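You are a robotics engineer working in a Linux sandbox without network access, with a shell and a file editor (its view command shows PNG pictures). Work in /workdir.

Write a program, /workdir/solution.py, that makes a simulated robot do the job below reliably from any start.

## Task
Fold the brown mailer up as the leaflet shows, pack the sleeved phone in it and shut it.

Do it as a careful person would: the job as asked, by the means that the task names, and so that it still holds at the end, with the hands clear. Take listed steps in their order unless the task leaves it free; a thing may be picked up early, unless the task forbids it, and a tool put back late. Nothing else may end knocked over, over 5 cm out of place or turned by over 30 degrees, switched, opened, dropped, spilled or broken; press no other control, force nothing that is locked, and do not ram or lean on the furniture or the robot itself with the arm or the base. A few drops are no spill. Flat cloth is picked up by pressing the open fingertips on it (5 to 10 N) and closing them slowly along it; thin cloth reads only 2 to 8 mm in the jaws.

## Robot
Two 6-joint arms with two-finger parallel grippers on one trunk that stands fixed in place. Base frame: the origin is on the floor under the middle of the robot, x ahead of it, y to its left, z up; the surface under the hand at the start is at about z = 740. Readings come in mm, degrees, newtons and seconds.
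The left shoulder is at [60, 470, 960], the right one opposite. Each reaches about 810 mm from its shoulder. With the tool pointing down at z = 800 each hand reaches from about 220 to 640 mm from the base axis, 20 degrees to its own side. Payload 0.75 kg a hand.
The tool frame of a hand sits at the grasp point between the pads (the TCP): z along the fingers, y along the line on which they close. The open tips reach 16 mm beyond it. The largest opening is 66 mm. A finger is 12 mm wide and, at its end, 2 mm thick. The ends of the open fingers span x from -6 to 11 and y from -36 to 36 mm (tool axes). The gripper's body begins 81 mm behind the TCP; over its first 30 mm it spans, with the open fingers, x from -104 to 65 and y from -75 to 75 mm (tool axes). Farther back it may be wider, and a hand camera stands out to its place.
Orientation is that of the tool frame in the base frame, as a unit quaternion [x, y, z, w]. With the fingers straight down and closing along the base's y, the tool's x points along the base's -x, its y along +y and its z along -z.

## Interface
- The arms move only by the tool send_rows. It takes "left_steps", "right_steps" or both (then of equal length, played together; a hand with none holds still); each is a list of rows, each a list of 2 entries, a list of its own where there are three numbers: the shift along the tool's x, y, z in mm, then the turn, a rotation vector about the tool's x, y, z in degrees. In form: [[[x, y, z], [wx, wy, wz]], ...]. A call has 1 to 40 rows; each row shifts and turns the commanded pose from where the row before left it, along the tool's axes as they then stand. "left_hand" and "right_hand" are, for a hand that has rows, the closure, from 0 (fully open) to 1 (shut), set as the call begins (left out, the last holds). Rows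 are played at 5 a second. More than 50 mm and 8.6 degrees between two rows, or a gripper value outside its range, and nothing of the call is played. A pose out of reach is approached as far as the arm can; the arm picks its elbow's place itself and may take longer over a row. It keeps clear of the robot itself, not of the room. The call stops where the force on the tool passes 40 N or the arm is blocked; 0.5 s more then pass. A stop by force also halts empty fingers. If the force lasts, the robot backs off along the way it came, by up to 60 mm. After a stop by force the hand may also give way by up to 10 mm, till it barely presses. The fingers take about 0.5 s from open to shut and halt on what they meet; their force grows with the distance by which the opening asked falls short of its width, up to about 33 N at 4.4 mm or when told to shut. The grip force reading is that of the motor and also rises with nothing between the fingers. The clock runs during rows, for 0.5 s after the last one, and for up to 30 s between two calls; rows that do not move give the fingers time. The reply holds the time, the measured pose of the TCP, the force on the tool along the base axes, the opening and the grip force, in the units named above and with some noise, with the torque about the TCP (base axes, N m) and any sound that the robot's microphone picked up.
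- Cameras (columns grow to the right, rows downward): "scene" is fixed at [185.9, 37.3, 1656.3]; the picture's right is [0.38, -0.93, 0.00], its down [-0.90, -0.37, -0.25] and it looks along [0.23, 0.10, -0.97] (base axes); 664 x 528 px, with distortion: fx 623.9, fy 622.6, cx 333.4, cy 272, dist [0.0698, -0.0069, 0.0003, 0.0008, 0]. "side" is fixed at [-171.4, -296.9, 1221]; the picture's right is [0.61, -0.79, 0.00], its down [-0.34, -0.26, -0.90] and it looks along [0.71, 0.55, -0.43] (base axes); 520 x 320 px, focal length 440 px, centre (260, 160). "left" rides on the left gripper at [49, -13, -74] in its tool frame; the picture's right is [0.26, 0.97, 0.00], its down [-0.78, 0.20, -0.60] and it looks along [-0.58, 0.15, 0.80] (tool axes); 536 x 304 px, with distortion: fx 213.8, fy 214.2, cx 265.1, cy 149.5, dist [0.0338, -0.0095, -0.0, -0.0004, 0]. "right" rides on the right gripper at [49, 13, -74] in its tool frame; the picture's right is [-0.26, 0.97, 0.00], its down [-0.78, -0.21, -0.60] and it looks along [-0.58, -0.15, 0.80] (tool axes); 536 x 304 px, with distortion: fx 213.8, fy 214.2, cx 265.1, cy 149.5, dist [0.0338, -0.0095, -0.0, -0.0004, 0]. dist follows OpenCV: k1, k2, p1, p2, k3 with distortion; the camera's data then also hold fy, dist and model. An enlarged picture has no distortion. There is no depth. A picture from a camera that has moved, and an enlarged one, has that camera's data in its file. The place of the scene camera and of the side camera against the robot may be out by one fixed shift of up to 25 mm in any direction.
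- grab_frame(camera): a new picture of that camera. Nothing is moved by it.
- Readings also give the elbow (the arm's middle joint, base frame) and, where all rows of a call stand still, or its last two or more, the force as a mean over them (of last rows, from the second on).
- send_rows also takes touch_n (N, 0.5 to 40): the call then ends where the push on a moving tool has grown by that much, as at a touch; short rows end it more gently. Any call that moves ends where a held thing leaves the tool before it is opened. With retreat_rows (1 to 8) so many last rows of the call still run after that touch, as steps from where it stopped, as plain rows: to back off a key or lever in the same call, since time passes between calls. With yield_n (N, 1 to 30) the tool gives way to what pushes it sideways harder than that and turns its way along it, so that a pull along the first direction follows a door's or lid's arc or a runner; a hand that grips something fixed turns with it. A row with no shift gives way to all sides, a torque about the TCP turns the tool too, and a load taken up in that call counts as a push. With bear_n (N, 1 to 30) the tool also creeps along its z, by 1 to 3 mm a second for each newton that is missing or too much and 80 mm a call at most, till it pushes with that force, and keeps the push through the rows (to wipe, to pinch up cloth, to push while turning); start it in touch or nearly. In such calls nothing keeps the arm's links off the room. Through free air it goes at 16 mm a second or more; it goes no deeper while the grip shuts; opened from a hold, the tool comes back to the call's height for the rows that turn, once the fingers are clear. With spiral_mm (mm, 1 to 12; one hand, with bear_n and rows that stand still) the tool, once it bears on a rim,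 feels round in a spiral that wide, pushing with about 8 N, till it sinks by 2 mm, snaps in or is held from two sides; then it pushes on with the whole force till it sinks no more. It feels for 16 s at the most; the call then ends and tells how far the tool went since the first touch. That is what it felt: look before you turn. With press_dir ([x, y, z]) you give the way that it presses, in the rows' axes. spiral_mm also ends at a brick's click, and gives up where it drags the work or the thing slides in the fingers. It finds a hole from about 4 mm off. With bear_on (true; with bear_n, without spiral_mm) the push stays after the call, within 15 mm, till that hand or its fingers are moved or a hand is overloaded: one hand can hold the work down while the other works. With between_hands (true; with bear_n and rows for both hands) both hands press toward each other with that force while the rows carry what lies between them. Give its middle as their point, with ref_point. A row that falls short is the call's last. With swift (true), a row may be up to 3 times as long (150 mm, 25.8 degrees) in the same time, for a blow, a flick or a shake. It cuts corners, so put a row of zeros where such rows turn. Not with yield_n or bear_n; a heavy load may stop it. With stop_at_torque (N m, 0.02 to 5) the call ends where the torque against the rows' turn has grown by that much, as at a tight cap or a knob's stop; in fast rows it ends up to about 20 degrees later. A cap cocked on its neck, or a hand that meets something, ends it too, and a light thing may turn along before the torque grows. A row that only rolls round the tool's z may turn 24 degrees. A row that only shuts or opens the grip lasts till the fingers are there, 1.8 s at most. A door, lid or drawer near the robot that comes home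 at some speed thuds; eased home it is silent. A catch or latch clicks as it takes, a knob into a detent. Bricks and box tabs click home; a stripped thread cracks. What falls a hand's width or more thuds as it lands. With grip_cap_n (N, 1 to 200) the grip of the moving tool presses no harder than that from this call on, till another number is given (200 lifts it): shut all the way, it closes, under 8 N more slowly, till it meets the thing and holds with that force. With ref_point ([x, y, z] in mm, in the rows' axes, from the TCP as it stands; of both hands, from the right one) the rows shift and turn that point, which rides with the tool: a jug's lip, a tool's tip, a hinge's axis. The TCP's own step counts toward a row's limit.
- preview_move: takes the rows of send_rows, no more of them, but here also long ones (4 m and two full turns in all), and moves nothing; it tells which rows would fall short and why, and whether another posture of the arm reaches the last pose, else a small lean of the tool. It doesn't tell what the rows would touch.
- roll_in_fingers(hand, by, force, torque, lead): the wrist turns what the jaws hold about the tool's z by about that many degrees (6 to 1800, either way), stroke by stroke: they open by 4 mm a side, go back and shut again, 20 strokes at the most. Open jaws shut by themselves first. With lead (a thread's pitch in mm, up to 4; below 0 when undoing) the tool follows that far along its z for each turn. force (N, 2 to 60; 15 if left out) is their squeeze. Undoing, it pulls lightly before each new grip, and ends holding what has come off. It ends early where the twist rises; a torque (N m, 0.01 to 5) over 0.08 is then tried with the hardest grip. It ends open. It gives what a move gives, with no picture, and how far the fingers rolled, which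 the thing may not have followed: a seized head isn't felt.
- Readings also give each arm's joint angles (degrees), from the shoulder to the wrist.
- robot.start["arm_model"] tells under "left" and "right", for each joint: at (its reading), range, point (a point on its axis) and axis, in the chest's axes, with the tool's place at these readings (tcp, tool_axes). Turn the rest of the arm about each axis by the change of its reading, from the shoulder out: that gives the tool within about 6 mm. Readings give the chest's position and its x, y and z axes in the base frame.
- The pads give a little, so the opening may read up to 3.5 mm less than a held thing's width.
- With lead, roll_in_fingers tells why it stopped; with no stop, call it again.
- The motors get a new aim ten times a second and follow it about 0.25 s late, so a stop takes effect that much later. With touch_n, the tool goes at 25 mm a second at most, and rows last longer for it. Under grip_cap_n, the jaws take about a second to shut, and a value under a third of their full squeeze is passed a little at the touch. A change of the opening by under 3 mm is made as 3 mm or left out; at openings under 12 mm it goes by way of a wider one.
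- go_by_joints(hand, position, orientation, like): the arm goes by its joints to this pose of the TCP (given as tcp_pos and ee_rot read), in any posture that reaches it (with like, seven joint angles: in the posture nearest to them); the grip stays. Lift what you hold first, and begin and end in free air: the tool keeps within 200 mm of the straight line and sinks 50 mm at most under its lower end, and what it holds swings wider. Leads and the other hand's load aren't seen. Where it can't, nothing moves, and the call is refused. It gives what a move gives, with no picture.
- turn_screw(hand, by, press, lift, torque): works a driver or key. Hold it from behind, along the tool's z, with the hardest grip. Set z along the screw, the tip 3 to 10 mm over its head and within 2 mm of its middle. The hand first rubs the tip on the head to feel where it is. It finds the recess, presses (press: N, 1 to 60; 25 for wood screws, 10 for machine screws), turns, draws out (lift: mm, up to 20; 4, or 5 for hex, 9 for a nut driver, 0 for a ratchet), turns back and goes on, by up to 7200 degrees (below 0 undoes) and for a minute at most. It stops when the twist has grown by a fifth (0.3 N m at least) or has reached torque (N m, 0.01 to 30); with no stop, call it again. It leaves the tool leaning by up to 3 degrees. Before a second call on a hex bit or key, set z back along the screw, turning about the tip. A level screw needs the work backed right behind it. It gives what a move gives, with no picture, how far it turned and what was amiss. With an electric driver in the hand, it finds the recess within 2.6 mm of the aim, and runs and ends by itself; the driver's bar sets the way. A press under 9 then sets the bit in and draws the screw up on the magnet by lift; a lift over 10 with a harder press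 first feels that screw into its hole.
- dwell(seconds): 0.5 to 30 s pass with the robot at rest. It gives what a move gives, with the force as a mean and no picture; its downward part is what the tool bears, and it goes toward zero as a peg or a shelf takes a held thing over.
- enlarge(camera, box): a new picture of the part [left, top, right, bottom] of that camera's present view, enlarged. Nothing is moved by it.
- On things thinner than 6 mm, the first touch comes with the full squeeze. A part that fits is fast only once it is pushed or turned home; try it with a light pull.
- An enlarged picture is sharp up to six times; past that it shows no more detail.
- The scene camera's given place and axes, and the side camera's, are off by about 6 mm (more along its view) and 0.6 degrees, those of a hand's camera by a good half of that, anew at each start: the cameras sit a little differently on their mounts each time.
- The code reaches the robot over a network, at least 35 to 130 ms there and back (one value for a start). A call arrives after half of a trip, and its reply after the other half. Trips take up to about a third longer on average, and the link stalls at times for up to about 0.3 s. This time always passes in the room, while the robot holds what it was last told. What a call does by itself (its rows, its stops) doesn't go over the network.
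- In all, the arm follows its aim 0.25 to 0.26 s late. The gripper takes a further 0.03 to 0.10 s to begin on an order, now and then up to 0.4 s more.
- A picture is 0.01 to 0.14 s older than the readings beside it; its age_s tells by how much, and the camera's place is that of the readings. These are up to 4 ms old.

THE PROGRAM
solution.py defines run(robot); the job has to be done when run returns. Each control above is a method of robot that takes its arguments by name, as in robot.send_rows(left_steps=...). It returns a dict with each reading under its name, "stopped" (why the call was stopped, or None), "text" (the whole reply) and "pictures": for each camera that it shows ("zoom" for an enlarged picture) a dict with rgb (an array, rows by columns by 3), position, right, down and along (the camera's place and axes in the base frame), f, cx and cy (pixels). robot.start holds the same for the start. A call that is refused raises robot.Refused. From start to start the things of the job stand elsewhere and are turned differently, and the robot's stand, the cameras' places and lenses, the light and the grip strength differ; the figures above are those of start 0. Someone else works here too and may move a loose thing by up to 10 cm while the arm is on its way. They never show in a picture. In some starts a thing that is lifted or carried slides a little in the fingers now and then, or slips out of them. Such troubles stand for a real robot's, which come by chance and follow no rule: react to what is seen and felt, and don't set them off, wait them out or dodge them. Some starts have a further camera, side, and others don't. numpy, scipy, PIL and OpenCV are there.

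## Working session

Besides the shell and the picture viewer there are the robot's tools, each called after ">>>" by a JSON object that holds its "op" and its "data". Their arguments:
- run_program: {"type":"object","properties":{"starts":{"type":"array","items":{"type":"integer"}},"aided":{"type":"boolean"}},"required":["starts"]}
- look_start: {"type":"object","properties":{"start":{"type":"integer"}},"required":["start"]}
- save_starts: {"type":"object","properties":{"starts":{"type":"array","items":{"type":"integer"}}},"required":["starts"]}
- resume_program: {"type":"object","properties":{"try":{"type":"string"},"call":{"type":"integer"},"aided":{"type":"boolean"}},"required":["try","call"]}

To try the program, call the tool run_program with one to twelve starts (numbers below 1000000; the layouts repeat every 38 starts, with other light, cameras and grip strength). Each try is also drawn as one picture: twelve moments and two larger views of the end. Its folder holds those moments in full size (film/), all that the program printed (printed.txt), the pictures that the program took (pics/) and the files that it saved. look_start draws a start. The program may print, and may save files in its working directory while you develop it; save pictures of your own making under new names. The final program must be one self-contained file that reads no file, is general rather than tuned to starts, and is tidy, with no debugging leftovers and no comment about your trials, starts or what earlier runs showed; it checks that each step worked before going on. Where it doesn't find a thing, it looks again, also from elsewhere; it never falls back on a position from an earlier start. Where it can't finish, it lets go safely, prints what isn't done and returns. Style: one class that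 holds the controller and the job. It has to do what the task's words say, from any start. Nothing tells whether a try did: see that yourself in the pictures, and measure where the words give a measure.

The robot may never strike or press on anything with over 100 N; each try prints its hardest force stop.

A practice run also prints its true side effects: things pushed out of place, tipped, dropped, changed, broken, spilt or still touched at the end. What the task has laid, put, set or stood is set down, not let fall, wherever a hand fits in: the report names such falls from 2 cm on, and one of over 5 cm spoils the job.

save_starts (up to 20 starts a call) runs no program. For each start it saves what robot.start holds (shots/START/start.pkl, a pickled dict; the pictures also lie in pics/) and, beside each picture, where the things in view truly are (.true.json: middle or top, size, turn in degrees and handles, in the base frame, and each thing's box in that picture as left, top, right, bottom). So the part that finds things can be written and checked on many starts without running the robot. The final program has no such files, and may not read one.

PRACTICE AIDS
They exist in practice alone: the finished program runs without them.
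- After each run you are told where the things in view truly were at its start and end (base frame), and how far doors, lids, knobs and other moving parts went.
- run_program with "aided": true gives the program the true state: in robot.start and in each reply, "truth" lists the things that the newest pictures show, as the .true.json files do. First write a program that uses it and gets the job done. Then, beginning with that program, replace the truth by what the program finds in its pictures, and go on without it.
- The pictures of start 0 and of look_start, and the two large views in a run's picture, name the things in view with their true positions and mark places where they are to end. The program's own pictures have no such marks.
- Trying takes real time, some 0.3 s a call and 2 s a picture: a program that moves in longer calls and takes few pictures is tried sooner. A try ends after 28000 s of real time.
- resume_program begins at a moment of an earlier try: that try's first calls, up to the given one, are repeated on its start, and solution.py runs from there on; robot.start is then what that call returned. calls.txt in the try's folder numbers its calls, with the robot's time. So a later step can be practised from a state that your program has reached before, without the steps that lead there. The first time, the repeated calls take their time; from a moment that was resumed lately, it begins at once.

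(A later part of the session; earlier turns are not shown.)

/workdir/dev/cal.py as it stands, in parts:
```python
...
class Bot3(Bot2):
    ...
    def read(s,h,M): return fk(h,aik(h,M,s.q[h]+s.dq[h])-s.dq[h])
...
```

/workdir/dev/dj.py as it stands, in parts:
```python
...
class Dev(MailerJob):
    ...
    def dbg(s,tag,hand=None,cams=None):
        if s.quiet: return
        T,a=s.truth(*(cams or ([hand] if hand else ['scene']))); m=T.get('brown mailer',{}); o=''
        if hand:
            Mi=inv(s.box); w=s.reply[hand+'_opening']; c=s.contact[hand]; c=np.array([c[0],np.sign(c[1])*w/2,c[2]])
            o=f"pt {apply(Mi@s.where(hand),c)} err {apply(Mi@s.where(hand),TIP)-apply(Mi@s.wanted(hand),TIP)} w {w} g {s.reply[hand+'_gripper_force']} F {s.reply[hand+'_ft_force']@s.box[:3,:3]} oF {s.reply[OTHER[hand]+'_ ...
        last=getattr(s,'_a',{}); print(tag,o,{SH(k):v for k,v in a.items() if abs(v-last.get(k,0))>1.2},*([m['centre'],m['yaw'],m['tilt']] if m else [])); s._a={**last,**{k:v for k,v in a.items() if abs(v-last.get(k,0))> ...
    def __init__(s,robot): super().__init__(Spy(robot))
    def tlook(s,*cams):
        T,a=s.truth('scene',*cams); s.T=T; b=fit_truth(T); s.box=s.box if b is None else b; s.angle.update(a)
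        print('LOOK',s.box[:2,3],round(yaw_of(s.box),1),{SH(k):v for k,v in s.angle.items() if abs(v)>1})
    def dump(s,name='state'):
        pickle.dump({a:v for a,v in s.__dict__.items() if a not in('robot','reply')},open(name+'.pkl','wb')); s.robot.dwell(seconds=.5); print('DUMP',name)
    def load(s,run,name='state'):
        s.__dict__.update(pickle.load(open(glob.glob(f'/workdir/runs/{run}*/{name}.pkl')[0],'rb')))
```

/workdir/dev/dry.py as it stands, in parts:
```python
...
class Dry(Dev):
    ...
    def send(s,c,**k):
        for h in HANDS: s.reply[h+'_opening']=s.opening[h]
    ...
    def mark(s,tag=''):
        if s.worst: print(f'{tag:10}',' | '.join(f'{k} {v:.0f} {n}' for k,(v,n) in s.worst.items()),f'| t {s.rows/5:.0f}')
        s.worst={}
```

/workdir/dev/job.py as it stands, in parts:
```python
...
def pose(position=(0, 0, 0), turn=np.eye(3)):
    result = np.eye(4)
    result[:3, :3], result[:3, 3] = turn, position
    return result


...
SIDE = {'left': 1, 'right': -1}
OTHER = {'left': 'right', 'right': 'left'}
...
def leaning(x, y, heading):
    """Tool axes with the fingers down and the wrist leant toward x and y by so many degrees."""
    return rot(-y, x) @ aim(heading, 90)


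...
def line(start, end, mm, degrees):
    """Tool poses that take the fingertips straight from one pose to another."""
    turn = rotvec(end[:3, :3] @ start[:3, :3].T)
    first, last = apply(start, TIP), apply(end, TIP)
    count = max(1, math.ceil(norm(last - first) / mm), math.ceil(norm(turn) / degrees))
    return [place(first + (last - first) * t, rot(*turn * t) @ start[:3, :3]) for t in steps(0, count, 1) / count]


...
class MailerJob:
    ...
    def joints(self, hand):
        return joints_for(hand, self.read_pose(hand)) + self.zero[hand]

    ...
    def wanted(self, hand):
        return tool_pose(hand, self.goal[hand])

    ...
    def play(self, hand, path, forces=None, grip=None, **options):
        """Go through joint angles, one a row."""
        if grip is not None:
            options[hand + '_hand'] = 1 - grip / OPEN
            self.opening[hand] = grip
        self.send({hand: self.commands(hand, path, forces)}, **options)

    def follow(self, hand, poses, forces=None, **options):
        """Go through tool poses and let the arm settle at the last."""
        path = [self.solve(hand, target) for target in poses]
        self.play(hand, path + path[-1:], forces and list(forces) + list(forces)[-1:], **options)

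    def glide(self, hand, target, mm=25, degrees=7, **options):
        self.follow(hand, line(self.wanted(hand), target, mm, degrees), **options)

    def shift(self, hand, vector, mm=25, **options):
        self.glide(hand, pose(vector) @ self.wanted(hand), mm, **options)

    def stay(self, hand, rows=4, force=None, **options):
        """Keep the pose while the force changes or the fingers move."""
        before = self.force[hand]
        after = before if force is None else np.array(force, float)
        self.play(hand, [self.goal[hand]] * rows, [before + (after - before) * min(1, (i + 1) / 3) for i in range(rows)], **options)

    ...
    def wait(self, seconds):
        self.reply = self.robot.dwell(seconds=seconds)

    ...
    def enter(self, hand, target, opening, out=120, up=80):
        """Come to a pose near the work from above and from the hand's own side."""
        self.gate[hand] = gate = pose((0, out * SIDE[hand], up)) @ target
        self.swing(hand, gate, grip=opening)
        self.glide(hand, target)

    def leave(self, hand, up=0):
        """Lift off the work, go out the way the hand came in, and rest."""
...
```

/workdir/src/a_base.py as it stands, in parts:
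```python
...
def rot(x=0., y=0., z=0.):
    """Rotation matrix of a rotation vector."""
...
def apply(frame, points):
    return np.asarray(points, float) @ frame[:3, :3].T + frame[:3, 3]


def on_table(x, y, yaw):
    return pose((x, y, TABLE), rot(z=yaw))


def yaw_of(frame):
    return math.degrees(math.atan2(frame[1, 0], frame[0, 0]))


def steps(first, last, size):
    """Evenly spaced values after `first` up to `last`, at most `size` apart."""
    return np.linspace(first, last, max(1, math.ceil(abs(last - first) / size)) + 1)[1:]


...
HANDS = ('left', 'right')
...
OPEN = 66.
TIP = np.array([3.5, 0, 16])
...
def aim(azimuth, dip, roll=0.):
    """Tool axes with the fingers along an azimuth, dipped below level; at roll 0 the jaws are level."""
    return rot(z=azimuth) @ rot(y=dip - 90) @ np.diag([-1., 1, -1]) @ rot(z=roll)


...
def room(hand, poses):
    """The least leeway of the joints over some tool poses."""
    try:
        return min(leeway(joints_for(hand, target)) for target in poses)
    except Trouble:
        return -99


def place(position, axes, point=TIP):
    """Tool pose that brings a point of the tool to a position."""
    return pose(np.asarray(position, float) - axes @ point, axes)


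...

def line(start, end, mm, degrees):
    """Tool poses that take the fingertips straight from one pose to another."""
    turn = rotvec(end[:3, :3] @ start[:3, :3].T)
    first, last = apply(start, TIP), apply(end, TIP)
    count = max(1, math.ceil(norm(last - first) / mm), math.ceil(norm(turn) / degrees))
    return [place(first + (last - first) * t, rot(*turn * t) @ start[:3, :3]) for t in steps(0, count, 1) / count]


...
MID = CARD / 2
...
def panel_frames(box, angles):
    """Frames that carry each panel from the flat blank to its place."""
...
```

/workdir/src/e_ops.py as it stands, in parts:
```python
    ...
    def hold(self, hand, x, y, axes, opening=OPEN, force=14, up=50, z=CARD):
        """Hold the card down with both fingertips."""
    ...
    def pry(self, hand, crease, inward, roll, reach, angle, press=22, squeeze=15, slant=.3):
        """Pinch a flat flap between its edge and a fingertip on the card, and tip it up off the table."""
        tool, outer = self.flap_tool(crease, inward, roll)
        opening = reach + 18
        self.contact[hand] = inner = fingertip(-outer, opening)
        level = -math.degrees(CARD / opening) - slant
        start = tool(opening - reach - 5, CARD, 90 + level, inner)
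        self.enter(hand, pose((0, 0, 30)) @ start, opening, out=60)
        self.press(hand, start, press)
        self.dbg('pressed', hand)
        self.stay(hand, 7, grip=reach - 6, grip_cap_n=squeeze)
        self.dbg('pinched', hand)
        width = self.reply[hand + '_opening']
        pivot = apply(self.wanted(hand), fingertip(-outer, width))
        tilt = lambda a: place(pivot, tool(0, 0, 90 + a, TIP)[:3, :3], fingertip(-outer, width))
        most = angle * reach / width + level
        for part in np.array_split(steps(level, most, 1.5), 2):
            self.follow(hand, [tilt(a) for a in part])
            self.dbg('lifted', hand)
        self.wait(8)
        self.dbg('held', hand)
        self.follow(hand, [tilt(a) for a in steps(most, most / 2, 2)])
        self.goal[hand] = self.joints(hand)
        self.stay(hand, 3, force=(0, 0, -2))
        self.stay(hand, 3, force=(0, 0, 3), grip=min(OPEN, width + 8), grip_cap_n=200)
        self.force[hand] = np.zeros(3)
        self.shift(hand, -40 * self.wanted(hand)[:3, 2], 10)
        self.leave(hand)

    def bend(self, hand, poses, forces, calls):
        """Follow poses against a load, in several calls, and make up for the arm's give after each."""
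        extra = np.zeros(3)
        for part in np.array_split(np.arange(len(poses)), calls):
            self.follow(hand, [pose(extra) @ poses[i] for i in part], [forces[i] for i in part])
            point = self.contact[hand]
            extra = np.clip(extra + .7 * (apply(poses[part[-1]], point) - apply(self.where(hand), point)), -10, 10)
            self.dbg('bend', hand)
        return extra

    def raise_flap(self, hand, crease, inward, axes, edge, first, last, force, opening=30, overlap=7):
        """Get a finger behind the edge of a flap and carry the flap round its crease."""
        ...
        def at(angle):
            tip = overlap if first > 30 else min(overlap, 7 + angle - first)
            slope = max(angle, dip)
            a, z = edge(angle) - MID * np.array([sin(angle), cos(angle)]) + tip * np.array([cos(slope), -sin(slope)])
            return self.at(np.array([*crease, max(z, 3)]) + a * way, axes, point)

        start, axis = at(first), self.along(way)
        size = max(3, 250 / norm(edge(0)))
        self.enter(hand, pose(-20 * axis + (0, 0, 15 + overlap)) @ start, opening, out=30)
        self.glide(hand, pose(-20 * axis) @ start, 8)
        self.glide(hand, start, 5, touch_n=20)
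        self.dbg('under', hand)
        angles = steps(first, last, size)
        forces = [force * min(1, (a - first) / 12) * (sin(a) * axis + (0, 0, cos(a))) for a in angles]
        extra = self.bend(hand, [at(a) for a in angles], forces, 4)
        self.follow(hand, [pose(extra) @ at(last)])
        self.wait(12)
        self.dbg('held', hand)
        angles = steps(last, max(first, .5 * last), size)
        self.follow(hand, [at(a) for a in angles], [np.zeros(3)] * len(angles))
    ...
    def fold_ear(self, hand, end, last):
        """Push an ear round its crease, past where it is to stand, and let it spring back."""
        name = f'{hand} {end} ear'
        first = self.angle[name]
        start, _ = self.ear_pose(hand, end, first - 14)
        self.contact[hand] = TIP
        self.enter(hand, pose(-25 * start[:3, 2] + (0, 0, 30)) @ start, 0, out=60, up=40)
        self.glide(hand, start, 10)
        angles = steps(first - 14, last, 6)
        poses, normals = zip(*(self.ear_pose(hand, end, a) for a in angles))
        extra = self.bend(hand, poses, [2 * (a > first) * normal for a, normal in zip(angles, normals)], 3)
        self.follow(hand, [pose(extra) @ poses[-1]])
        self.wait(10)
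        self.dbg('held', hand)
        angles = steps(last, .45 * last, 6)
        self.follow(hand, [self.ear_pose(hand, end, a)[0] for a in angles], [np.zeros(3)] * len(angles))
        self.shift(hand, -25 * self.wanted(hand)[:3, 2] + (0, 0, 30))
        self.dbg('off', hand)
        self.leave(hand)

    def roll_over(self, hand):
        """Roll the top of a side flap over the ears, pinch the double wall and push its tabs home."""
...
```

>>> {"op": "resume_program", "data": {"try": "048_start25", "call": 499, "aided": true}}

```text
start 25: the program crashed; ended at 997 s after 31 calls; force stops 0; side effects: rb tray was pushed out of place; return box is still touched; picture: runs/049_start25/film.png
truly, at the start (base frame, mm): brown mailer middle [374.0, 25.0, 741.0], turned -91.0 degrees; sleeved phone middle [375.0, -280.0, 756.0], turned -137.0 degrees; brown mailer inside top [378.0, 25.0, 743.0], turned -91.0 degrees; brown mailer right inner wall middle [370.0, -142.0, 741.0], turned to 0.0 degrees (shut 90.0, open 0.0); brown mailer right wall top middle [371.0, -117.0, 741.0], turned to 0.0 degrees (shut 90.0, open 0.0); blue parts tray middle [375.0, -280.0, 745.0], turned -137.0 degrees; brown mailer right outer wall middle [371.0, -91.0, 741.0], turned to 0.0 degrees (shut 90.0, open 0.0); brown mailer right front ear middle [296.0, -86.0, 741.0], turned to -0.0 degrees (shut 90.0, open 0.0); brown mailer right back ear middle [446.0, -90.0, 741.0], turned to 0.0 degrees (shut 90.0, open 0.0); brown mailer front wall middle [298.0, 27.0, 741.0], turned to 0.0 degrees (shut 90.0, open 0.0); brown mailer left front ear middle [301.0, 140.0, 741.0], turned to -0.0 degrees (shut 90.0, open 0.0); brown mailer left outer wall middle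 [377.0, 141.0, 741.0], turned to 0.0 degrees (shut 90.0, open 0.0); brown mailer left wall top middle [377.0, 167.0, 741.0], turned to 0.0 degrees (shut 90.0, open 0.0); brown mailer right lid wing middle [525.0, -76.0, 741.0], turned to 0.0 degrees (shut 90.0, open 0.0); brown mailer left inner wall middle [378.0, 192.0, 741.0], turned to 0.0 degrees (shut 90.0, open 0.0); brown mailer back wall middle [451.0, 23.0, 741.0], turned to -0.0 degrees (shut 90.0, open 0.0)
truly, at the end (base frame, mm): brown mailer middle [358.0, -15.0, 741.0], turned -89.0 degrees; sleeved phone middle [361.0, -340.0, 756.0], turned -130.0 degrees; brown mailer inside top [362.0, -15.0, 743.0], turned -89.0 degrees; brown mailer left inner wall middle [356.0, 151.0, 746.0], turned to 13.1 degrees (shut 90.0, open 0.0); brown mailer front wall middle [304.0, -16.0, 764.0], turned to 89.4 degrees (shut 90.0, open 0.0); brown mailer right inner wall middle [360.0, -102.0, 765.0], turned to 95.1 degrees (shut 90.0, open 0.0); brown mailer right outer wall middle [360.0, -109.0, 764.0], turned to 89.4 degrees (shut 90.0, open 0.0); brown mailer right wall top middle [360.0, -106.0, 787.0], turned to 83.9 degrees (shut 90.0, open 0.0); brown mailer left wall top middle [356.0, 126.0, 742.0], turned to -1.3 degrees (shut 90.0, open 0.0); brown mailer back wall middle [413.0, -15.0, 764.0], turned to 88.7 degrees (shut 90.0, open 0.0); brown mailer left outer wall middle [357.0, 101.0, 742.0], turned to 0.2 degrees (shut 90.0, open 0.0); brown mailer left front ear middle [326.0, 76.0, 763.0], turned to 84.8 degrees (shut 90.0, open 0.0); brown mailer lid middle [408.0, -15.0, 839.0], turned to 7.0 degrees (shut 90.0, open 0.0); brown mailer left back ear middle [388.0, 75.0, 763.0], turned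 to 90.5 degrees (shut 90.0, open 0.0); brown mailer right lid wing middle [410.0, -112.0, 841.0], turned to -0.8 degrees (shut 90.0, open 0.0); brown mailer left lid wing middle [407.0, 83.0, 841.0], turned to -0.2 degrees (shut 90.0, open 0.0)
truly, parts that move: brown mailer right inner wall turns from 90 (shut) to 0 (open) degrees: 0 at the start, 0 to 95.1 on the way, 95.1 at the end; brown mailer right wall top turns from 90 (shut) to 0 (open) degrees: 0 at the start, 0 to 84.1 on the way, 83.9 at the end; brown mailer right outer wall turns from 90 (shut) to 0 (open) degrees: 0 at the start, 0 to 89.4 on the way, 89.4 at the end; brown mailer right front ear turns from 90 (shut) to 0 (open) degrees: -0 at the start, -0 to -0 on the way, -0 at the end; brown mailer right back ear turns from 90 (shut) to 0 (open) degrees: 0 at the start, 0 to 0 on the way, 0 at the end; brown mailer front wall turns from 90 (shut) to 0 (open) degrees: 0 at the start, 0 to 89.4 on the way, 89.4 at the end; brown mailer left front ear turns from 90 (shut) to 0 (open) degrees: -0 at the start, -0 to 85.1 on the way, 84.8 at the end; brown mailer left outer wall turns from 90 (shut) to 0 (open) degrees: 0 at the start, -0.4 to 0.8 on the way, 0.2 at the end
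4.0, -8.0, 741.0] -90.0 0
pinched pt [-138.8   -1.3    1.6] err [-0.2 -0.2 -0.5] w 52.4 g 12.6 F [ 6.3  2.1 29.5] oF [-1.1  1.5 -0.1] {} [353.0, -4.0, 741.0] -91.0 0
lifted pt [-141.7   -1.5    2. ] err [-1.5 -0.5 -0.6] w 49.0 g 14.1 F [-5.2 -5.6 24.5] oF [-0.5  0.4  0. ] {'Linner': 10.4, 'Ltop': 9.4} [353.0, -4.0, 741.0] -91.0 0
lifted pt [-145.5   -0.7    2.3] err [-3.5 -0.2 -1.8] w 44.4 g 13.5 F [-11.4  -8.3  25.7] oF [0.3 0.9 0. ] {'Linner': 30.3, 'Ltop': 5.6, 'Lwing': -1.4} [354.0, -5.0, 742.0] -91.0 0
held pt [-145.4   -0.3    2.4] err [-3.2  0.2 -1.7] w 44.1 g 12.4 F [-9.6 -7.4 26.5] oF [ 0.2  0.1 -0.4] {'Linner': 33.1, 'Ltop': 3.0} [354.0, -5.0, 742.0] -91.0 0
LOOK [355.2 -16. ] -90.9 {'front': 89.4, 'back': 87.1, 'lid': 7.1, 'tuck': 9.3, 'Ltop': -1.4, 'Linner': 13.1, 'Lfe': 84.8, 'Lbe': 90.5, 'Router': 89.4, 'Rtop': 83.9, 'Rinner': 95.0, 'Rfe': 89.4, 'Rbe': 90.7}
DUMP pried
STOP stopped in row 3 (left hand): the force on the tool changed by as much
Traceback (most recent call last):
  File "solution.py", line 9, in run
    j.raise_flap(h,(s*93.2,-4),90+s*90,leaning(s*42,0,-90+s*10),side_span,12,200,3.5,overlap=11); j.tlook(); j.dump('raised')
    ~~~~~~~~~~~~^^^^^^^^^^^^^^^^^^^^^^^^^^^^^^^^^^^^^^^^^^^^^^^^^^^^^^^^^^^^^^^^^^^^^^^^^^^^^^^^
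  File "/workdir/dev/job.py", line 516, in raise_flap
    self.glide(hand, start, 5, touch_n=20)
    ~~~~~~~~~~^^^^^^^^^^^^^^^^^^^^^^^^^^^^
  File "/workdir/dev/job.py", line 350, in glide
    self.follow(hand, line(self.wanted(hand), target, mm, degrees), **options)
    ~~~~~~~~~~~^^^^^^^^^^^^^^^^^^^^^^^^^^^^^^^^^^^^^^^^^^^^^^^^^^^^^^^^^^^^^^^
  File "/workdir/dev/job.py", line 347, in follow
    self.play(hand, path + path[-1:], forces and list(forces) + list(forces)[-1:], **options)
    ~~~~~~~~~^^^^^^^^^^^^^^^^^^^^^^^^^^^^^^^^^^^^^^^^^^^^^^^^^^^^^^^^^^^^^^^^^^^^^^^^^^^^^^^^
  File "/workdir/dev/job.py", line 342, in play
    self.send({hand: self.commands(hand, path, forces)}, **options)
    ~~~~~~~~~^^^^^^^^^^^^^^^^^^^^^^^^^^^^^^^^^^^^^^^^^^^^^^^^^^^^^^
  File "/workdir/dev/job.py", line 335, in send
    raise Trouble(cause)
job.Trouble: stopped in row 3 (left hand): the force on the tool changed by as much as was asked; the commanded pose now lies on the row's line, as far along as the tool got
```

```bash
cd /workdir; head -12 runs/049_start25/printed.txt | cut -c1-230
```

```text
pressed pt [-135.2   -1.2    1.7] err [-0.1 -0.1 -0.5] w 59.5 g 0.0 F [ 6.8  2.5 31.5] oF [ 0.3  0.3 -0.4] {'Linner': 0.4, 'Ltop': 0.0} [354.0, -8.0, 741.0] -90.0 0
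pinched pt [-138.8   -1.3    1.6] err [-0.2 -0.2 -0.5] w 52.4 g 12.6 F [ 6.3  2.1 29.5] oF [-1.1  1.5 -0.1] {} [353.0, -4.0, 741.0] -91.0 0
lifted pt [-141.7   -1.5    2. ] err [-1.5 -0.5 -0.6] w 49.0 g 14.1 F [-5.2 -5.6 24.5] oF [-0.5  0.4  0. ] {'Linner': 10.4, 'Ltop': 9.4} [353.0, -4.0, 741.0] -91.0 0
lifted pt [-145.5   -0.7    2.3] err [-3.5 -0.2 -1.8] w 44.4 g 13.5 F [-11.4  -8.3  25.7] oF [0.3 0.9 0. ] {'Linner': 30.3, 'Ltop': 5.6, 'Lwing': -1.4} [354.0, -5.0, 742.0] -91.0 0
held pt [-145.4   -0.3    2.4] err [-3.2  0.2 -1.7] w 44.1 g 12.4 F [-9.6 -7.4 26.5] oF [ 0.2  0.1 -0.4] {'Linner': 33.1, 'Ltop': 3.0} [354.0, -5.0, 742.0] -91.0 0
LOOK [355.2 -16. ] -90.9 {'front': 89.4, 'back': 87.1, 'lid': 7.1, 'tuck': 9.3, 'Ltop': -1.4, 'Linner': 13.1, 'Lfe': 84.8, 'Lbe': 90.5, 'Router': 89.4, 'Rtop': 83.9, 'Rinner': 95.0, 'Rfe': 89.4, 'Rbe': 90.7}
DUMP pried
STOP stopped in row 3 (left hand): the force on the tool changed by as much
Traceback (most recent call last):
```

```bash
cd /workdir; grep -n dwell runs/049_start25/calls.txt | tail -1; tail -12 runs/049_start25/calls.txt
```

```text
521:521 973.3 s dwell
519 972.1 s send_rows
520 972.2 s grab_frame
521 973.3 s dwell
522 979.3 s send_rows
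523 981.2 s send_rows
524 983.0 s send_rows
525 984.6 s send_rows
526 986.0 s send_rows
527 992.6 s send_rows
528 994.2 s send_rows
529 995.8 s send_rows
530 997.0 s send_rows
```

View /workdir/runs/049_start25/film.png

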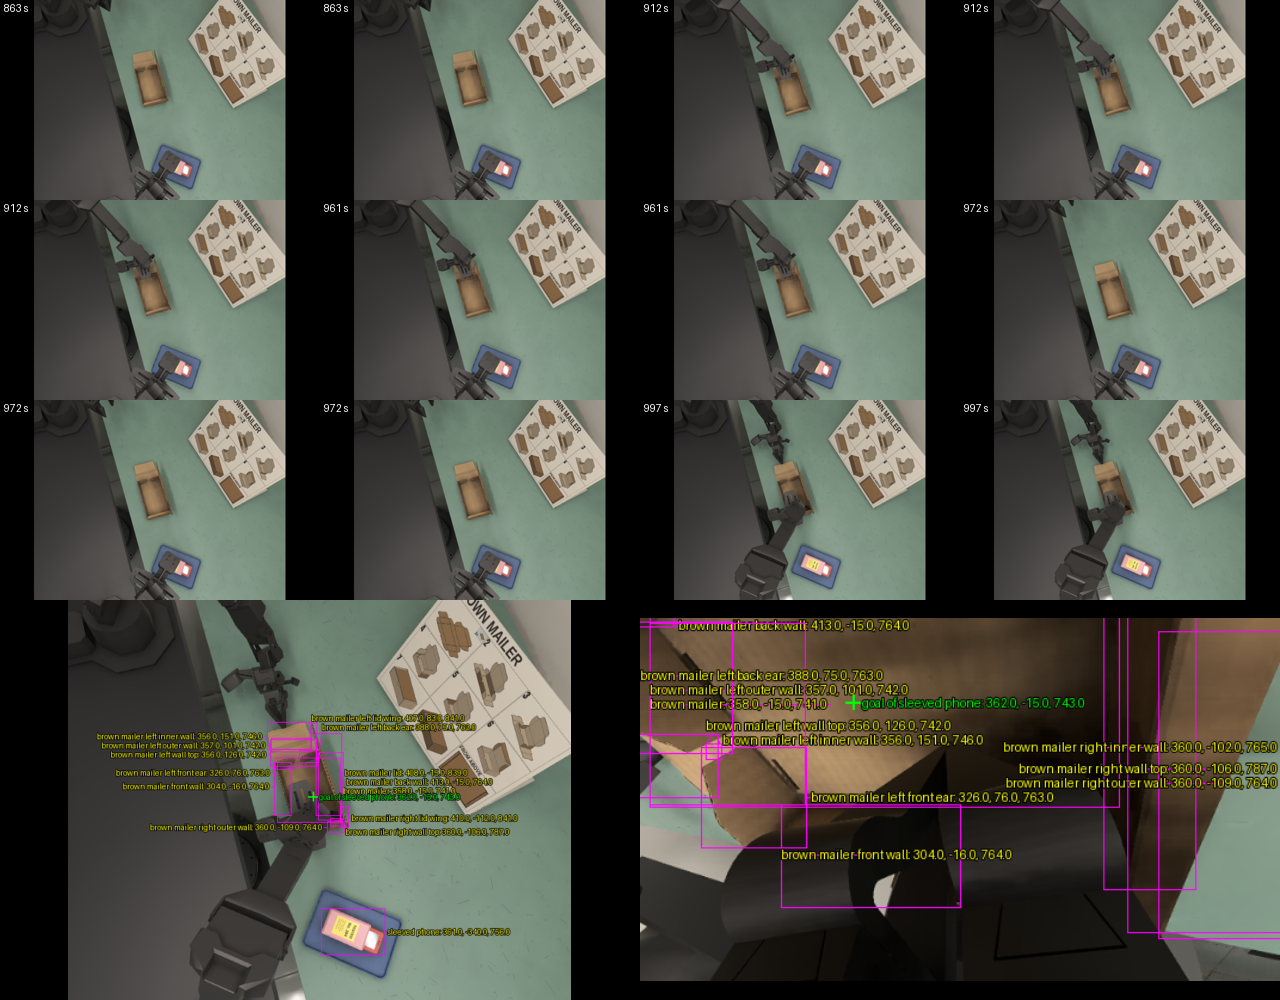

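```bash
cd /workdir; python - <<'E'
p='/workdir/src/e_ops.py'; s=open(p).read()
s=s.replace("max(z, 3)]","max(z, 5)]").replace('''        self.enter(hand, pose(-20 * axis + (0, 0, 15 + overlap)) @ start, opening, out=30)
        self.glide(hand, pose(-20 * axis) @ start, 8)
        self.glide(hand, start, 5, touch_n=20)
''','''        self.enter(hand, pose(-40 * axis + (0, 0, 15 + overlap)) @ start, opening, out=30)
        self.glide(hand, pose(-40 * axis + (0, 0, 7)) @ start, 8)
        way_in = line(self.wanted(hand), start, 4, 1)
        self.bend(hand, way_in, [np.zeros(3)] * len(way_in), 3, touch_n=20)
''').replace("def bend(self, hand, poses, forces, calls):","def bend(self, hand, poses, forces, calls, **options):").replace("[forces[i] for i in part])\n            point","[forces[i] for i in part], **options)\n            point").replace("self.wait(8)\n","self.wait(10)\n")
open(p,'w').write(s)
E
cat > solution.py <<'E'
import sys; sys.path.insert(0,'/workdir/dev')
from dj import *
def run(robot):
    j=Dev(robot); j.load('049','pried')
    h='left'; o=OTHER[h]; s=-SIDE[h]
    j.hold(o,-s*32,-8,leaning(-s*22,2,-90),0)
    j.raise_flap(h,(s*93.2,-4),90+s*90,leaning(s*42,0,-90+s*10),side_span,12,200,3.5,overlap=11); j.tlook(); j.dump('raised')
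    j.angle.update({f'{h} outer':52,f'{h} top':38,f'{h} inner':26}); j.quiet=False
    j.roll_over(h); j.leave(o,10); j.tlook(); j.dump('tray')
E
```

```text
(no output)
```

>>> {"op": "resume_program", "data": {"try": "049_start25", "call": 521, "aided": true}}

```text
start 25: the program ran to its end; ended at 1106 s after 73 calls; force stops 0; side effects: rb tray was pushed out of place; picture: runs/050_start25/film.png
truly, at the start (base frame, mm): brown mailer middle [374.0, 25.0, 741.0], turned -91.0 degrees; sleeved phone middle [375.0, -280.0, 756.0], turned -137.0 degrees; brown mailer inside top [378.0, 25.0, 743.0], turned -91.0 degrees; brown mailer right inner wall middle [370.0, -142.0, 741.0], turned to 0.0 degrees (shut 90.0, open 0.0); brown mailer right wall top middle [371.0, -117.0, 741.0], turned to 0.0 degrees (shut 90.0, open 0.0); blue parts tray middle [375.0, -280.0, 745.0], turned -137.0 degrees; brown mailer right outer wall middle [371.0, -91.0, 741.0], turned to 0.0 degrees (shut 90.0, open 0.0); brown mailer right front ear middle [296.0, -86.0, 741.0], turned to -0.0 degrees (shut 90.0, open 0.0); brown mailer right back ear middle [446.0, -90.0, 741.0], turned to 0.0 degrees (shut 90.0, open 0.0); brown mailer front wall middle [298.0, 27.0, 741.0], turned to 0.0 degrees (shut 90.0, open 0.0); brown mailer left front ear middle [301.0, 140.0, 741.0], turned to -0.0 degrees (shut 90.0, open 0.0); brown mailer left outer wall middle [377.0, 141.0, 741.0], turned to 0.0 degrees (shut 90.0, open 0.0); brown mailer left wall top middle [377.0, 167.0, 741.0], turned to 0.0 degrees (shut 90.0, open 0.0); brown mailer right lid wing middle [525.0, -76.0, 741.0], turned to 0.0 degrees (shut 90.0, open 0.0); brown mailer left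 inner wall middle [378.0, 192.0, 741.0], turned to 0.0 degrees (shut 90.0, open 0.0); brown mailer back wall middle [451.0, 23.0, 741.0], turned to -0.0 degrees (shut 90.0, open 0.0)
truly, at the end (base frame, mm): brown mailer middle [358.0, -16.0, 741.0], turned -90.0 degrees; sleeved phone middle [361.0, -340.0, 756.0], turned -130.0 degrees; brown mailer inside top [362.0, -16.0, 743.0], turned -90.0 degrees; blue parts tray middle [359.0, -341.0, 745.0], turned -129.0 degrees; brown mailer right lid wing middle [408.0, -114.0, 841.0], turned to -0.8 degrees (shut 90.0, open 0.0); brown mailer right wall top middle [358.0, -107.0, 787.0], turned to 83.8 degrees (shut 90.0, open 0.0); brown mailer left lid wing middle [408.0, 82.0, 841.0], turned to -1.4 degrees (shut 90.0, open 0.0); brown mailer right outer wall middle [358.0, -110.0, 764.0], turned to 89.4 degrees (shut 90.0, open 0.0); brown mailer right inner wall middle [358.0, -103.0, 765.0], turned to 95.2 degrees (shut 90.0, open 0.0); brown mailer left wall top middle [358.0, 74.0, 787.0], turned to 87.6 degrees (shut 90.0, open 0.0); brown mailer right back ear middle [390.0, -106.0, 763.0], turned to 89.4 degrees (shut 90.0, open 0.0); brown mailer left front ear middle [327.0, 74.0, 763.0], turned to 89.4 degrees (shut 90.0, open 0.0); brown mailer left outer wall middle [358.0, 77.0, 764.0], turned to 89.3 degrees (shut 90.0, open 0.0); brown mailer left inner wall middle [358.0, 70.0, 765.0], turned to 91.5 degrees (shut 90.0, open 0.0); brown mailer left back ear middle [389.0, 74.0, 763.0], turned to 89.4 degrees (shut 90.0, open 0.0); brown mailer tuck flap middle [399.0, -16.0, 909.0], turned to 9.2 degrees (shut 90.0, open 0.0)
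truly, parts that move: brown mailer right inner wall turns from 90 (shut) to 0 (open) degrees: 0 at the start, 0 to 95.2 on the way, 95.2 at the end; brown mailer right wall top turns from 90 (shut) to 0 (open) degrees: 0 at the start, 0 to 84 on the way, 83.8 at the end; brown mailer right outer wall turns from 90 (shut) to 0 (open) degrees: 0 at the start, 0 to 89.4 on the way, 89.4 at the end; brown mailer right front ear turns from 90 (shut) to 0 (open) degrees: -0 at the start, -0 to 89.4 on the way, 89.4 at the end; brown mailer right back ear turns from 90 (shut) to 0 (open) degrees: 0 at the start, 0 to 89.4 on the way, 89.4 at the end; brown mailer front wall turns from 90 (shut) to 0 (open) degrees: 0 at the start, 0 to 89.5 on the way, 89.5 at the end; brown mailer left front ear turns from 90 (shut) to 0 (open) degrees: -0 at the start, -0 to 90.2 on the way, 89.4 at the end; brown mailer left outer wall turns from 90 (shut) to 0 (open) degrees: 0 at the start, -0.4 to 90.6 on the way, 89.3 at the end
5] err [-5.   2.1 -5.1] w 28.9 g 0.0 F [0.7 2.2 7.3] oF [ 0.5  1.3 14.1] {'Linner': 22.6, 'Ltop': 97.9, 'Louter': 88.1} [358.0, -15.0, 741.0] -89.0 0
off pt [-120.7   -2.4   87.7] err [-2.6  1.7 -4.6] w 29.7 g 0.1 F [ 4.4  5.2 -2.8] oF [ 0.8  2.  13.7] {'Linner': 19.8, 'Lwing': -1.5, 'Ltop': 56.9, 'Louter': 51.0, 'Lfe': 86.0, 'Lbe': 89.0, 'lid': 5.4} [358.0, -15.0, 741.0] -89.0 0
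LOOK [358.2 -15.4] -89.2 {'front': 89.5, 'back': 87.9, 'lid': 5.4, 'tuck': 9.3, 'Louter': 51.0, 'Ltop': 56.9, 'Linner': 19.8, 'Lfe': 86.0, 'Lbe': 89.0, 'Router': 89.4, 'Rtop': 83.9, 'Rinner': 95.2, 'Rfe': 89.4, 'Rbe': 90.7}
DUMP raised
bend pt [-92.9  -7.9  59.2] err [-4.4  0.1 -5.2] w 47.7 g 0.1 F [-5.1 -3.8  2.2] oF [ 0.6  1.4 14.9] {'Ltop': 68.2, 'Louter': 60.9} [358.0, -15.0, 741.0] -89.0 0
bend pt [-73.5  -7.7  49.2] err [-5.5  0.4 -7.8] w 47.7 g 0.0 F [-5.6 -5.   2.7] oF [ 0.4  1.5 14.5] {'Ltop': 81.5, 'Linner': 23.9, 'Louter': 76.0, 'Lfe': 88.3} [358.0, -15.0, 741.0] -89.0 0
bend pt [-65.6  -7.7  38.7] err [-8.2  0.6 -9.6] w 47.7 g 0.0 F [-4.9 -3.2  3.9] oF [ 0.6  1.  13.9] {'Ltop': 91.0, 'Louter': 86.9, 'Linner': 26.1} [358.0, -15.0, 741.0] -89.0 0
roll 200 pt [-66.   -8.   35.7] err [-5.   0.1 -6.5] w 36.9 g 0.4 F [-4.8 -4.   3.4] oF [-1.   1.4 14.4] {'Linner': 33.6, 'Louter': 85.5} [358.0, -15.0, 741.0] -89.0 0
roll 215 pt [-68.9  -8.1  28.6] err [-5.2 -0.1 -6.7] w 33.1 g 0.5 F [-4.4 -3.4  4.3] oF [ 1.1  1.8 14.1] {'Ltop': 98.5, 'Louter': 88.0, 'Linner': 38.7} [358.0, -15.0, 741.0] -89.0 0
roll 230 pt [-70.5  -9.3  14.9] err [-7.1 -1.4 -9.8] w 33.1 g 0.7 F [-5.2 -3.6  3.3] oF [ 0.3  0.9 14.7] {'Linner': 56.0, 'Lwing': -3.2} [358.0, -15.0, 741.0] -89.0 0
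roll 245 pt [-69.7 -10.    7.2] err [-1.6 -1.9 -6.5] w 27.6 g 1.1 F [-3.8 -4.9  6.3] oF [-1.3  1.8 14.4] {'Linner': 59.8, 'lid': 3.8} [358.0, -15.0, 741.0] -89.0 0
pinched pt [-90.   -8.    6.1] err [-0.2  0.  -2.9] w 8.1 g 32.7 F [-5.7 -5.3  6.5] oF [ 0.5  0.8 14.8] {'Louter': 90.0, 'Linner': 109.0, 'Lfe': 89.5, 'Ltop': 71.2} [359.0, -16.0, 741.0] -90.0 0
HEARD click, click
pressed pt [-90.4   0.5  47.5] err [-0.6  0.1 -0.8] w 0.0 g 25.5 F [ 7.2  3.2 37.5] oF [-0.6  3.  13.6] {'Ltop': 87.5, 'Linner': 93.0, 'Lwing': -1.5, 'back': 89.3, 'lid': 5.6} [359.0, -16.0, 741.0] -90.0 0
LOOK [358.  -16.3] -90.0 {'front': 89.5, 'back': 87.9, 'lid': 5.4, 'tuck': 9.2, 'Louter': 89.3, 'Ltop': 87.6, 'Linner': 91.5, 'Lfe': 89.4, 'Lbe': 89.4, 'Lwing': -1.4, 'Router': 89.4, 'Rtop': 83.8, 'Rinner': 95.2, 'Rfe': 89.4, 'Rbe': 89.4}
DUMP tray
```

```bash
cd /workdir; head -12 runs/050_start25/printed.txt | cut -c1-200
```

```text
bend pt [-210.1   -2.8    6.1] err [-2.7  1.3 -3.4] w 29.7 g 0.0 F [-2.  -4.6  3.1] oF [-2.3  2.  14.1] {'Linner': 13.1, 'Ltop': -1.3} [359.0, -15.0, 741.0] -89.0 0
bend pt [-195.1   -3.7    6.1] err [-4.2  1.1 -3.4] w 29.7 g 0.0 F [-2.7 -4.2  2.1] oF [-0.5  2.2 13.6] {} [359.0, -15.0, 741.0] -89.0 0
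bend pt [-183.3   -3.3    4.3] err [-4.9  1.8 -3.9] w 29.7 g 0.9 F [-4.3 -4.2  2.7] oF [-1.7  3.2 14.1] {} [359.0, -15.0, 741.0] -89.0 0
under pt [-183.3   -3.3    4.3] err [-4.9  1.8 -3.9] w 29.7 g 0.9 F [-4.3 -4.2  2.7] oF [-1.7  3.2 14.1] {} [359.0, -15.0, 741.0] -89.0 0
bend pt [-153.5   -1.7   57.5] err [-1.8  2.2 -1.1] w 29.8 g 0.6 F [-2.6 -1.7 -3.7] oF [-0.2  2.8 14. ] {'Linner': 26.9, 'Ltop': 9.1, 'Louter': 29.2} [359.0, -15.0, 741.0] -89.0 0
bend pt [-93.6  -5.2  80.2] err [-1.8  0.3 -3.5] w 29.8 g 0.6 F [-5.3 -4.8  1.6] oF [-0.1  1.8 14.4] {'Linner': 24.7, 'Ltop': 7.7, 'Louter': 79.0, 'Lfe': 88.6} [359.0, -15.0, 741.0] -89.0 0
bend pt [-63.   -3.8  66.1] err [-2.8  1.  -3.5] w 29.4 g 0.1 F [-5.1 -2.6  6.5] oF [-0.6  1.  14.4] {'Linner': 38.3, 'Ltop': 30.3, 'Louter': 90.6, 'Lfe': 90.0} [359.0, -15.0, 741.0] -89.0 0
bend pt [-58.   -3.3  41.4] err [-3.   1.7 -3.2] w 29.2 g 0.0 F [2.3 1.4 6.2] oF [-0.3  1.4 14.1] {'Linner': 32.5, 'Ltop': 82.1, 'Lwing': -4.2, 'lid': 2.1} [358.0, -15.0, 741.0] -89.0 0
held pt [-59.6  -3.5  39.5] err [-5.   2.1 -5.1] w 28.9 g 0.0 F [0.7 2.2 7.3] oF [ 0.5  1.3 14.1] {'Linner': 22.6, 'Ltop': 97.9, 'Louter': 88.1} [358.0, -15.0, 741.0] -89.0 0
off pt [-120.7   -2.4   87.7] err [-2.6  1.7 -4.6] w 29.7 g 0.1 F [ 4.4  5.2 -2.8] oF [ 0.8  2.  13.7] {'Linner': 19.8, 'Lwing': -1.5, 'Ltop': 56.9, 'Louter': 51.0, 'Lfe': 86.0, 'Lbe': 89.0, 'lid': 5.
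LOOK [358.2 -15.4] -89.2 {'front': 89.5, 'back': 87.9, 'lid': 5.4, 'tuck': 9.3, 'Louter': 51.0, 'Ltop': 56.9, 'Linner': 19.8, 'Lfe': 86.0, 'Lbe': 89.0, 'Router': 89.4, 'Rtop': 83.9, 'Rinner': 95.2, 'R
DUMP raised
```

```bash
cd /workdir
python - <<'E'
p='/workdir/dev/dj.py'; s=open(p).read()
s=s.replace("    def tlook(","""    def play(s,h,path,*a,**k):
        super().play(h,path,*a,**k)
        if not isinstance(s.robot.r,type): open('log.txt','a').write(' '.join(f'{v:.3f}' for v in np.r_[SIDE[h],s.goal[h],s.heading[h],s.force[h],s.joints(h)-s.goal[h],s.reply[h+'_ft_force'],getattr(s,'bias',{h:np.zeros(6)})[h]])+'\\n')
    def tlook(""")
open(p,'w').write(s)
E
cat > src/f_lid.py <<'E'

    # ------------------------------------------------------------ packing and shutting

    def frame(self, name, **angles):
        """The frame of a panel, with some creases at other angles than they now have."""
        return panel_frames(self.box, {**self.angle, **angles})[name]

    def pack(self, hand, phone):
        """Take the phone by its long sides and lay it in the mailer."""
        s = -SIDE[hand]
        grips = [place(apply(phone, (0, 0, -2)), aim(yaw_of(phone) + turn, 90)) for turn in (90, -90)]
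        grip = max(grips, key=lambda target: room(hand, [target]))
        self.contact[hand] = TIP
        self.enter(hand, pose((0, 0, 40)) @ grip, OPEN, out=0, up=60)
        way_down = line(self.wanted(hand), grip, 5, 1)
        self.bend(hand, way_down, [np.zeros(3)] * len(way_down), 3, touch_n=20)
        self.stay(hand, 7, grip=0, grip_cap_n=20)
        self.dbg('gripped', hand)
        self.force[hand] = np.array([0, 0, 2.])
        self.shift(hand, (0, 0, 58), 8, loaded=True)
        self.dbg('lifted', hand)
        at = lambda x, y, z: self.at((x, y, z), leaning(0, -13, 90 + s * 90))
        for stop in (at(s * 200, -22, 78), at(0, -19, 78), at(0, -17, 56)):
            self.glide(hand, stop, 16, 5, loaded=True)
        way_down = line(self.wanted(hand), at(0, 2, 20), 4, 1)
        self.bend(hand, way_down, [self.force[hand]] * len(way_down), 3, loaded=True)
        self.dbg('down', hand)
        self.stay(hand, 3, force=(0, 0, -3), loaded=True)
        self.dbg('set', hand)
        self.stay(hand, 4, force=(0, 0, 0), grip=OPEN, grip_cap_n=200)
        self.dbg('open', hand)
        self.glide(hand, at(0, 0, 36), 5)
        self.glide(hand, at(0, -22, 66), 8)
        self.glide(hand, at(s * 200, -30, 100))
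        self.gate[hand] = None
        self.leave(hand)

    def clamp_lid(self, hand):
        """Hold the upright lid by its top."""
        s, lid = -SIDE[hand], self.frame('lid')
        axes = lid[:3, :3] @ rot(-90) @ leaning(s * 35, 0, 90 + s * 90)
        target = place(apply(lid, (s * 38, 200, MID)), axes)
        self.contact[hand] = TIP
        self.enter(hand, pose(-60 * axes[:, 2]) @ target, 40, out=60, up=30)
        self.glide(hand, target, 10)
        self.stay(hand, 5, grip=0)

    def unclamp(self, hand):
        self.stay(hand, 4, force=(0, 0, 0), grip=40)
        self.shift(hand, -60 * self.wanted(hand)[:3, 2], 15)
        self.leave(hand)

    def fold_wing(self, hand, last):
        s, name = -SIDE[hand], f'{hand} wing'
        def at(angle):
            frame = self.frame(name, **{name: angle})
            axes = self.box[:3, :3] @ leaning(s * 52, np.interp(angle, (0, 90, 160), (12, 0, -12)), -90)
            return touching(frame, (s * 109, 168, 0), axes), frame[:3, 2]
        self.push_round(hand, at, self.angle[name], last, 4)

    def push_round(self, hand, at, first, last, force):
        """Push a flap round its crease with the shut fingers, hold it there and let it spring back."""
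        start, _ = at(first - 20)
        self.contact[hand] = TIP
        self.enter(hand, pose(-30 * start[:3, 2]) @ start, 0, out=60, up=40)
        self.glide(hand, start, 10)
        angles = steps(first - 20, last, 6)
        poses, normals = zip(*map(at, angles))
        extra = self.bend(hand, poses, [force * np.clip((a - first) / 60, 0, 1) * n for a, n in zip(angles, normals)], 4)
        self.follow(hand, [pose(extra) @ poses[-1]])
        self.wait(10)
        self.dbg('held', hand)
        angles = steps(last, .45 * last, 6)
        self.follow(hand, [at(a)[0] for a in angles], [np.zeros(3)] * len(angles))
        self.shift(hand, -30 * self.wanted(hand)[:3, 2])
        self.dbg('off', hand)
        self.leave(hand)
E
python - <<'E'
p='/workdir/src/a_base.py'; s=open(p).read()
s=s.replace("def line(start",'''def touching(frame, spot, axes):
    """Tool pose that has the shut fingers touch a panel's outer face at a spot."""
    corners = np.array([(x, y * half, z) for xs, half, z in (((-2.5, 9.5), 2, 16), ((-10, 12.5), 11, -6))
                        for x in xs for y in (-1, 1)])
    depth = ((corners - TIP) @ axes.T @ frame[:3, 2]).max()
    return place(apply(frame, spot) - depth * frame[:3, 2], axes)


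def line(start''')
open(p,'w').write(s)
E
cat > dev/t1.py <<'E'
from dry import *
A={'front':89,'back':88,'lid':5,'tuck':9,**{f'{h} {e}':90 for h in HANDS for e in('front ear','back ear','outer','top','inner')}}
for xc in (330,370):
    j=Dry(on_table(xc,-15,-90),A); j.every=1
    j.pack('right',pose((361,-340,756),rot(z=-130))); j.mark('pack')
    j.dbg=lambda *a:0
    for h in HANDS:
        j.skip=('lid','tuck'); j.clamp_lid(OTHER[h]); j.mark('clamp')
        j.skip=(f'{h} wing',); j.fold_wing(h,158); j.mark('wing'); j.angle[f'{h} wing']=88
        j.skip=('lid','tuck'); j.unclamp(OTHER[h]); j.mark('unclamp')
E
cd dev; python t1.py
```

```text
bend       fing 30 r: | body 30 r: | tab 131 r: | slab 134 r: | -x -458 r: | lee 28 r:j5 | hands 99 r: | t 3
bend       fing 30 r: | body 30 r: | tab 117 r: | slab 130 r: | -x -458 r: | lee 25 r:j5 | hands 99 r: | t 4
bend       fing 30 r: | body 30 r: | tab 104 r: | slab 128 r: | -x -458 r: | lee 23 r:j5 | hands 99 r: | t 5
gripped    fing 30 r: | body 30 r: | tab 104 r: | slab 128 r: | -x -458 r: | lee 23 r:j5 | hands 99 r: | t 6
lifted     fing 30 r: | body 30 r: | tab 111 r: | slab 129 r: | -x -458 r: | lee 24 r:j5 | hands 99 r: | t 8
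bend       fing 30 r: | body 7 r:tuck | tab 121 r: | slab 62 r: | -x -460 r: | lee 27 r:j5 | hands 99 r: | t 18
bend       fing 28 r:front | body 1 r:lid | tab 107 r: | slab 62 r: | -x -378 r: | lee 27 r:j2 | hands 99 r: | t 19
bend       fing 27 r:front | body 0 r:lid | tab 98 r: | slab 65 r: | -x -383 r: | lee 26 r:j2 | hands 99 r: | t 20
set        fing 27 r:front | body 0 r:lid | tab 98 r: | slab 66 r: | -x -383 r: | lee 26 r:j2 | hands 99 r: | t 20
open       fing 0 r:front | body 0 r:lid | tab 98 r: | slab 66 r: | -x -383 r: | lee 26 r:j2 | hands 99 r: | t 21
pack       fing 0 r:front | body 0 r:lid | tab 102 r: | slab 65 r: | -x -383 r: | lee 26 r:j2 | hands 99 r: | t 27
clamp      fing 28 r:Rwing | body 30 r: | tab 184 r: | slab 155 r: | -x -452 r: | lee 28 r:j5 | hands 99 r: | t 32
wing       fing 9 l:lid | body 30 l: | tab 107 l: | slab 87 l: | -x -496 l: | lee 9 l:j6 | hands 99 l: | t 62
unclamp    fing 30 r: | body 30 r: | tab 184 r: | slab 140 r: | -x -452 r: | lee 28 r:j5 | hands 99 r: | t 66
clamp      fing 27 l:Lwing | body 30 l: | tab 184 l: | slab 157 l: | -x -452 l: | lee 28 l:j5 | hands 99 l: | t 71
wing       fing 9 r:lid | body 30 r: | tab 107 r: | slab 87 r: | -x -496 r: | lee 12 r:j6 | hands 99 r: | t 101
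unclamp    fing 30 l: | body 30 l: | tab 184 l: | slab 140 l: | -x -452 l: | lee 28 l:j5 | hands 99 l: | t 105
bend       fing 30 r: | body 30 r: | tab 131 r: | slab 134 r: | -x -458 r: | lee 28 r:j5 | hands 99 r: | t 3
bend       fing 30 r: | body 30 r: | tab 117 r: | slab 130 r: | -x -458 r: | lee 25 r:j5 | hands 99 r: | t 4
bend       fing 30 r: | body 30 r: | tab 104 r: | slab 128 r: | -x -458 r: | lee 23 r:j5 | hands 99 r: | t 5
gripped    fing 30 r: | body 30 r: | tab 104 r: | slab 128 r: | -x -458 r: | lee 23 r:j5 | hands 99 r: | t 6
lifted     fing 30 r: | body 30 r: | tab 111 r: | slab 129 r: | -x -458 r: | lee 24 r:j5 | hands 99 r: | t 8
bend       fing 30 r: | body 7 r:tuck | tab 121 r: | slab 97 r: | -x -465 r: | lee 26 r:j2 | hands 99 r: | t 18
bend       fing 28 r:front | body 1 r:lid | tab 107 r: | slab 100 r: | -x -418 r: | lee 24 r:j2 | hands 99 r: | t 19
bend       fing 27 r:front | body 0 r:lid | tab 98 r: | slab 104 r: | -x -423 r: | lee 22 r:j2 | hands 99 r: | t 20
set        fing 27 r:front | body 0 r:lid | tab 98 r: | slab 105 r: | -x -423 r: | lee 22 r:j2 | hands 99 r: | t 20
open       fing 0 r:front | body 0 r:lid | tab 98 r: | slab 105 r: | -x -423 r: | lee 22 r:j2 | hands 99 r: | t 21
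pack       fing 0 r:front | body 0 r:lid | tab 102 r: | slab 97 r: | -x -423 r: | lee 23 r:j2 | hands 99 r: | t 27
clamp      fing 28 r:Rwing | body 30 r: | tab 184 r: | slab 158 r: | -x -492 r: | lee 33 r:j5 | hands 99 r: | t 32
wing       fing 9 l:lid | body 30 l: | tab 107 l: | slab 123 l: | -x -536 l: | lee 5 l:j6 | hands 99 l: | t 62
unclamp    fing 30 r: | body 30 r: | tab 184 r: | slab 140 r: | -x -492 r: | lee 33 r:j5 | hands 99 r: | t 66
clamp      fing 27 l:Lwing | body 30 l: | tab 184 l: | slab 160 l: | -x -492 l: | lee 33 l:j5 | hands 99 l: | t 71
wing       fing 9 r:lid | body 30 r: | tab 107 r: | slab 123 r: | -x -536 r: | lee 8 r:j6 | hands 99 r: | t 102
unclamp    fing 30 l: | body 30 l: | tab 184 l: | slab 140 l: | -x -492 l: | lee 33 l:j5 | hands 99 l: | t 106
```

```bash
cd /workdir; grep -n dwell runs/050_start25/calls.txt | tail -1; cat > solution.py <<'E'
import sys; sys.path.insert(0,'/workdir/dev')
from dj import *
def run(robot):
    j=Dev(robot); j.load('050','tray')
    j.pack('right',pose((361,-340,756),rot(z=-130))); j.tlook(); print(j.T.get('sleeved phone')); j.dump('packed')
    for h in HANDS:
        j.clamp_lid(OTHER[h]); j.dbg('clamp',OTHER[h]); j.fold_wing(h,158); j.unclamp(OTHER[h]); j.tlook(); j.dump(h)
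E
```

```text
594:594 1105.9 s dwell
```

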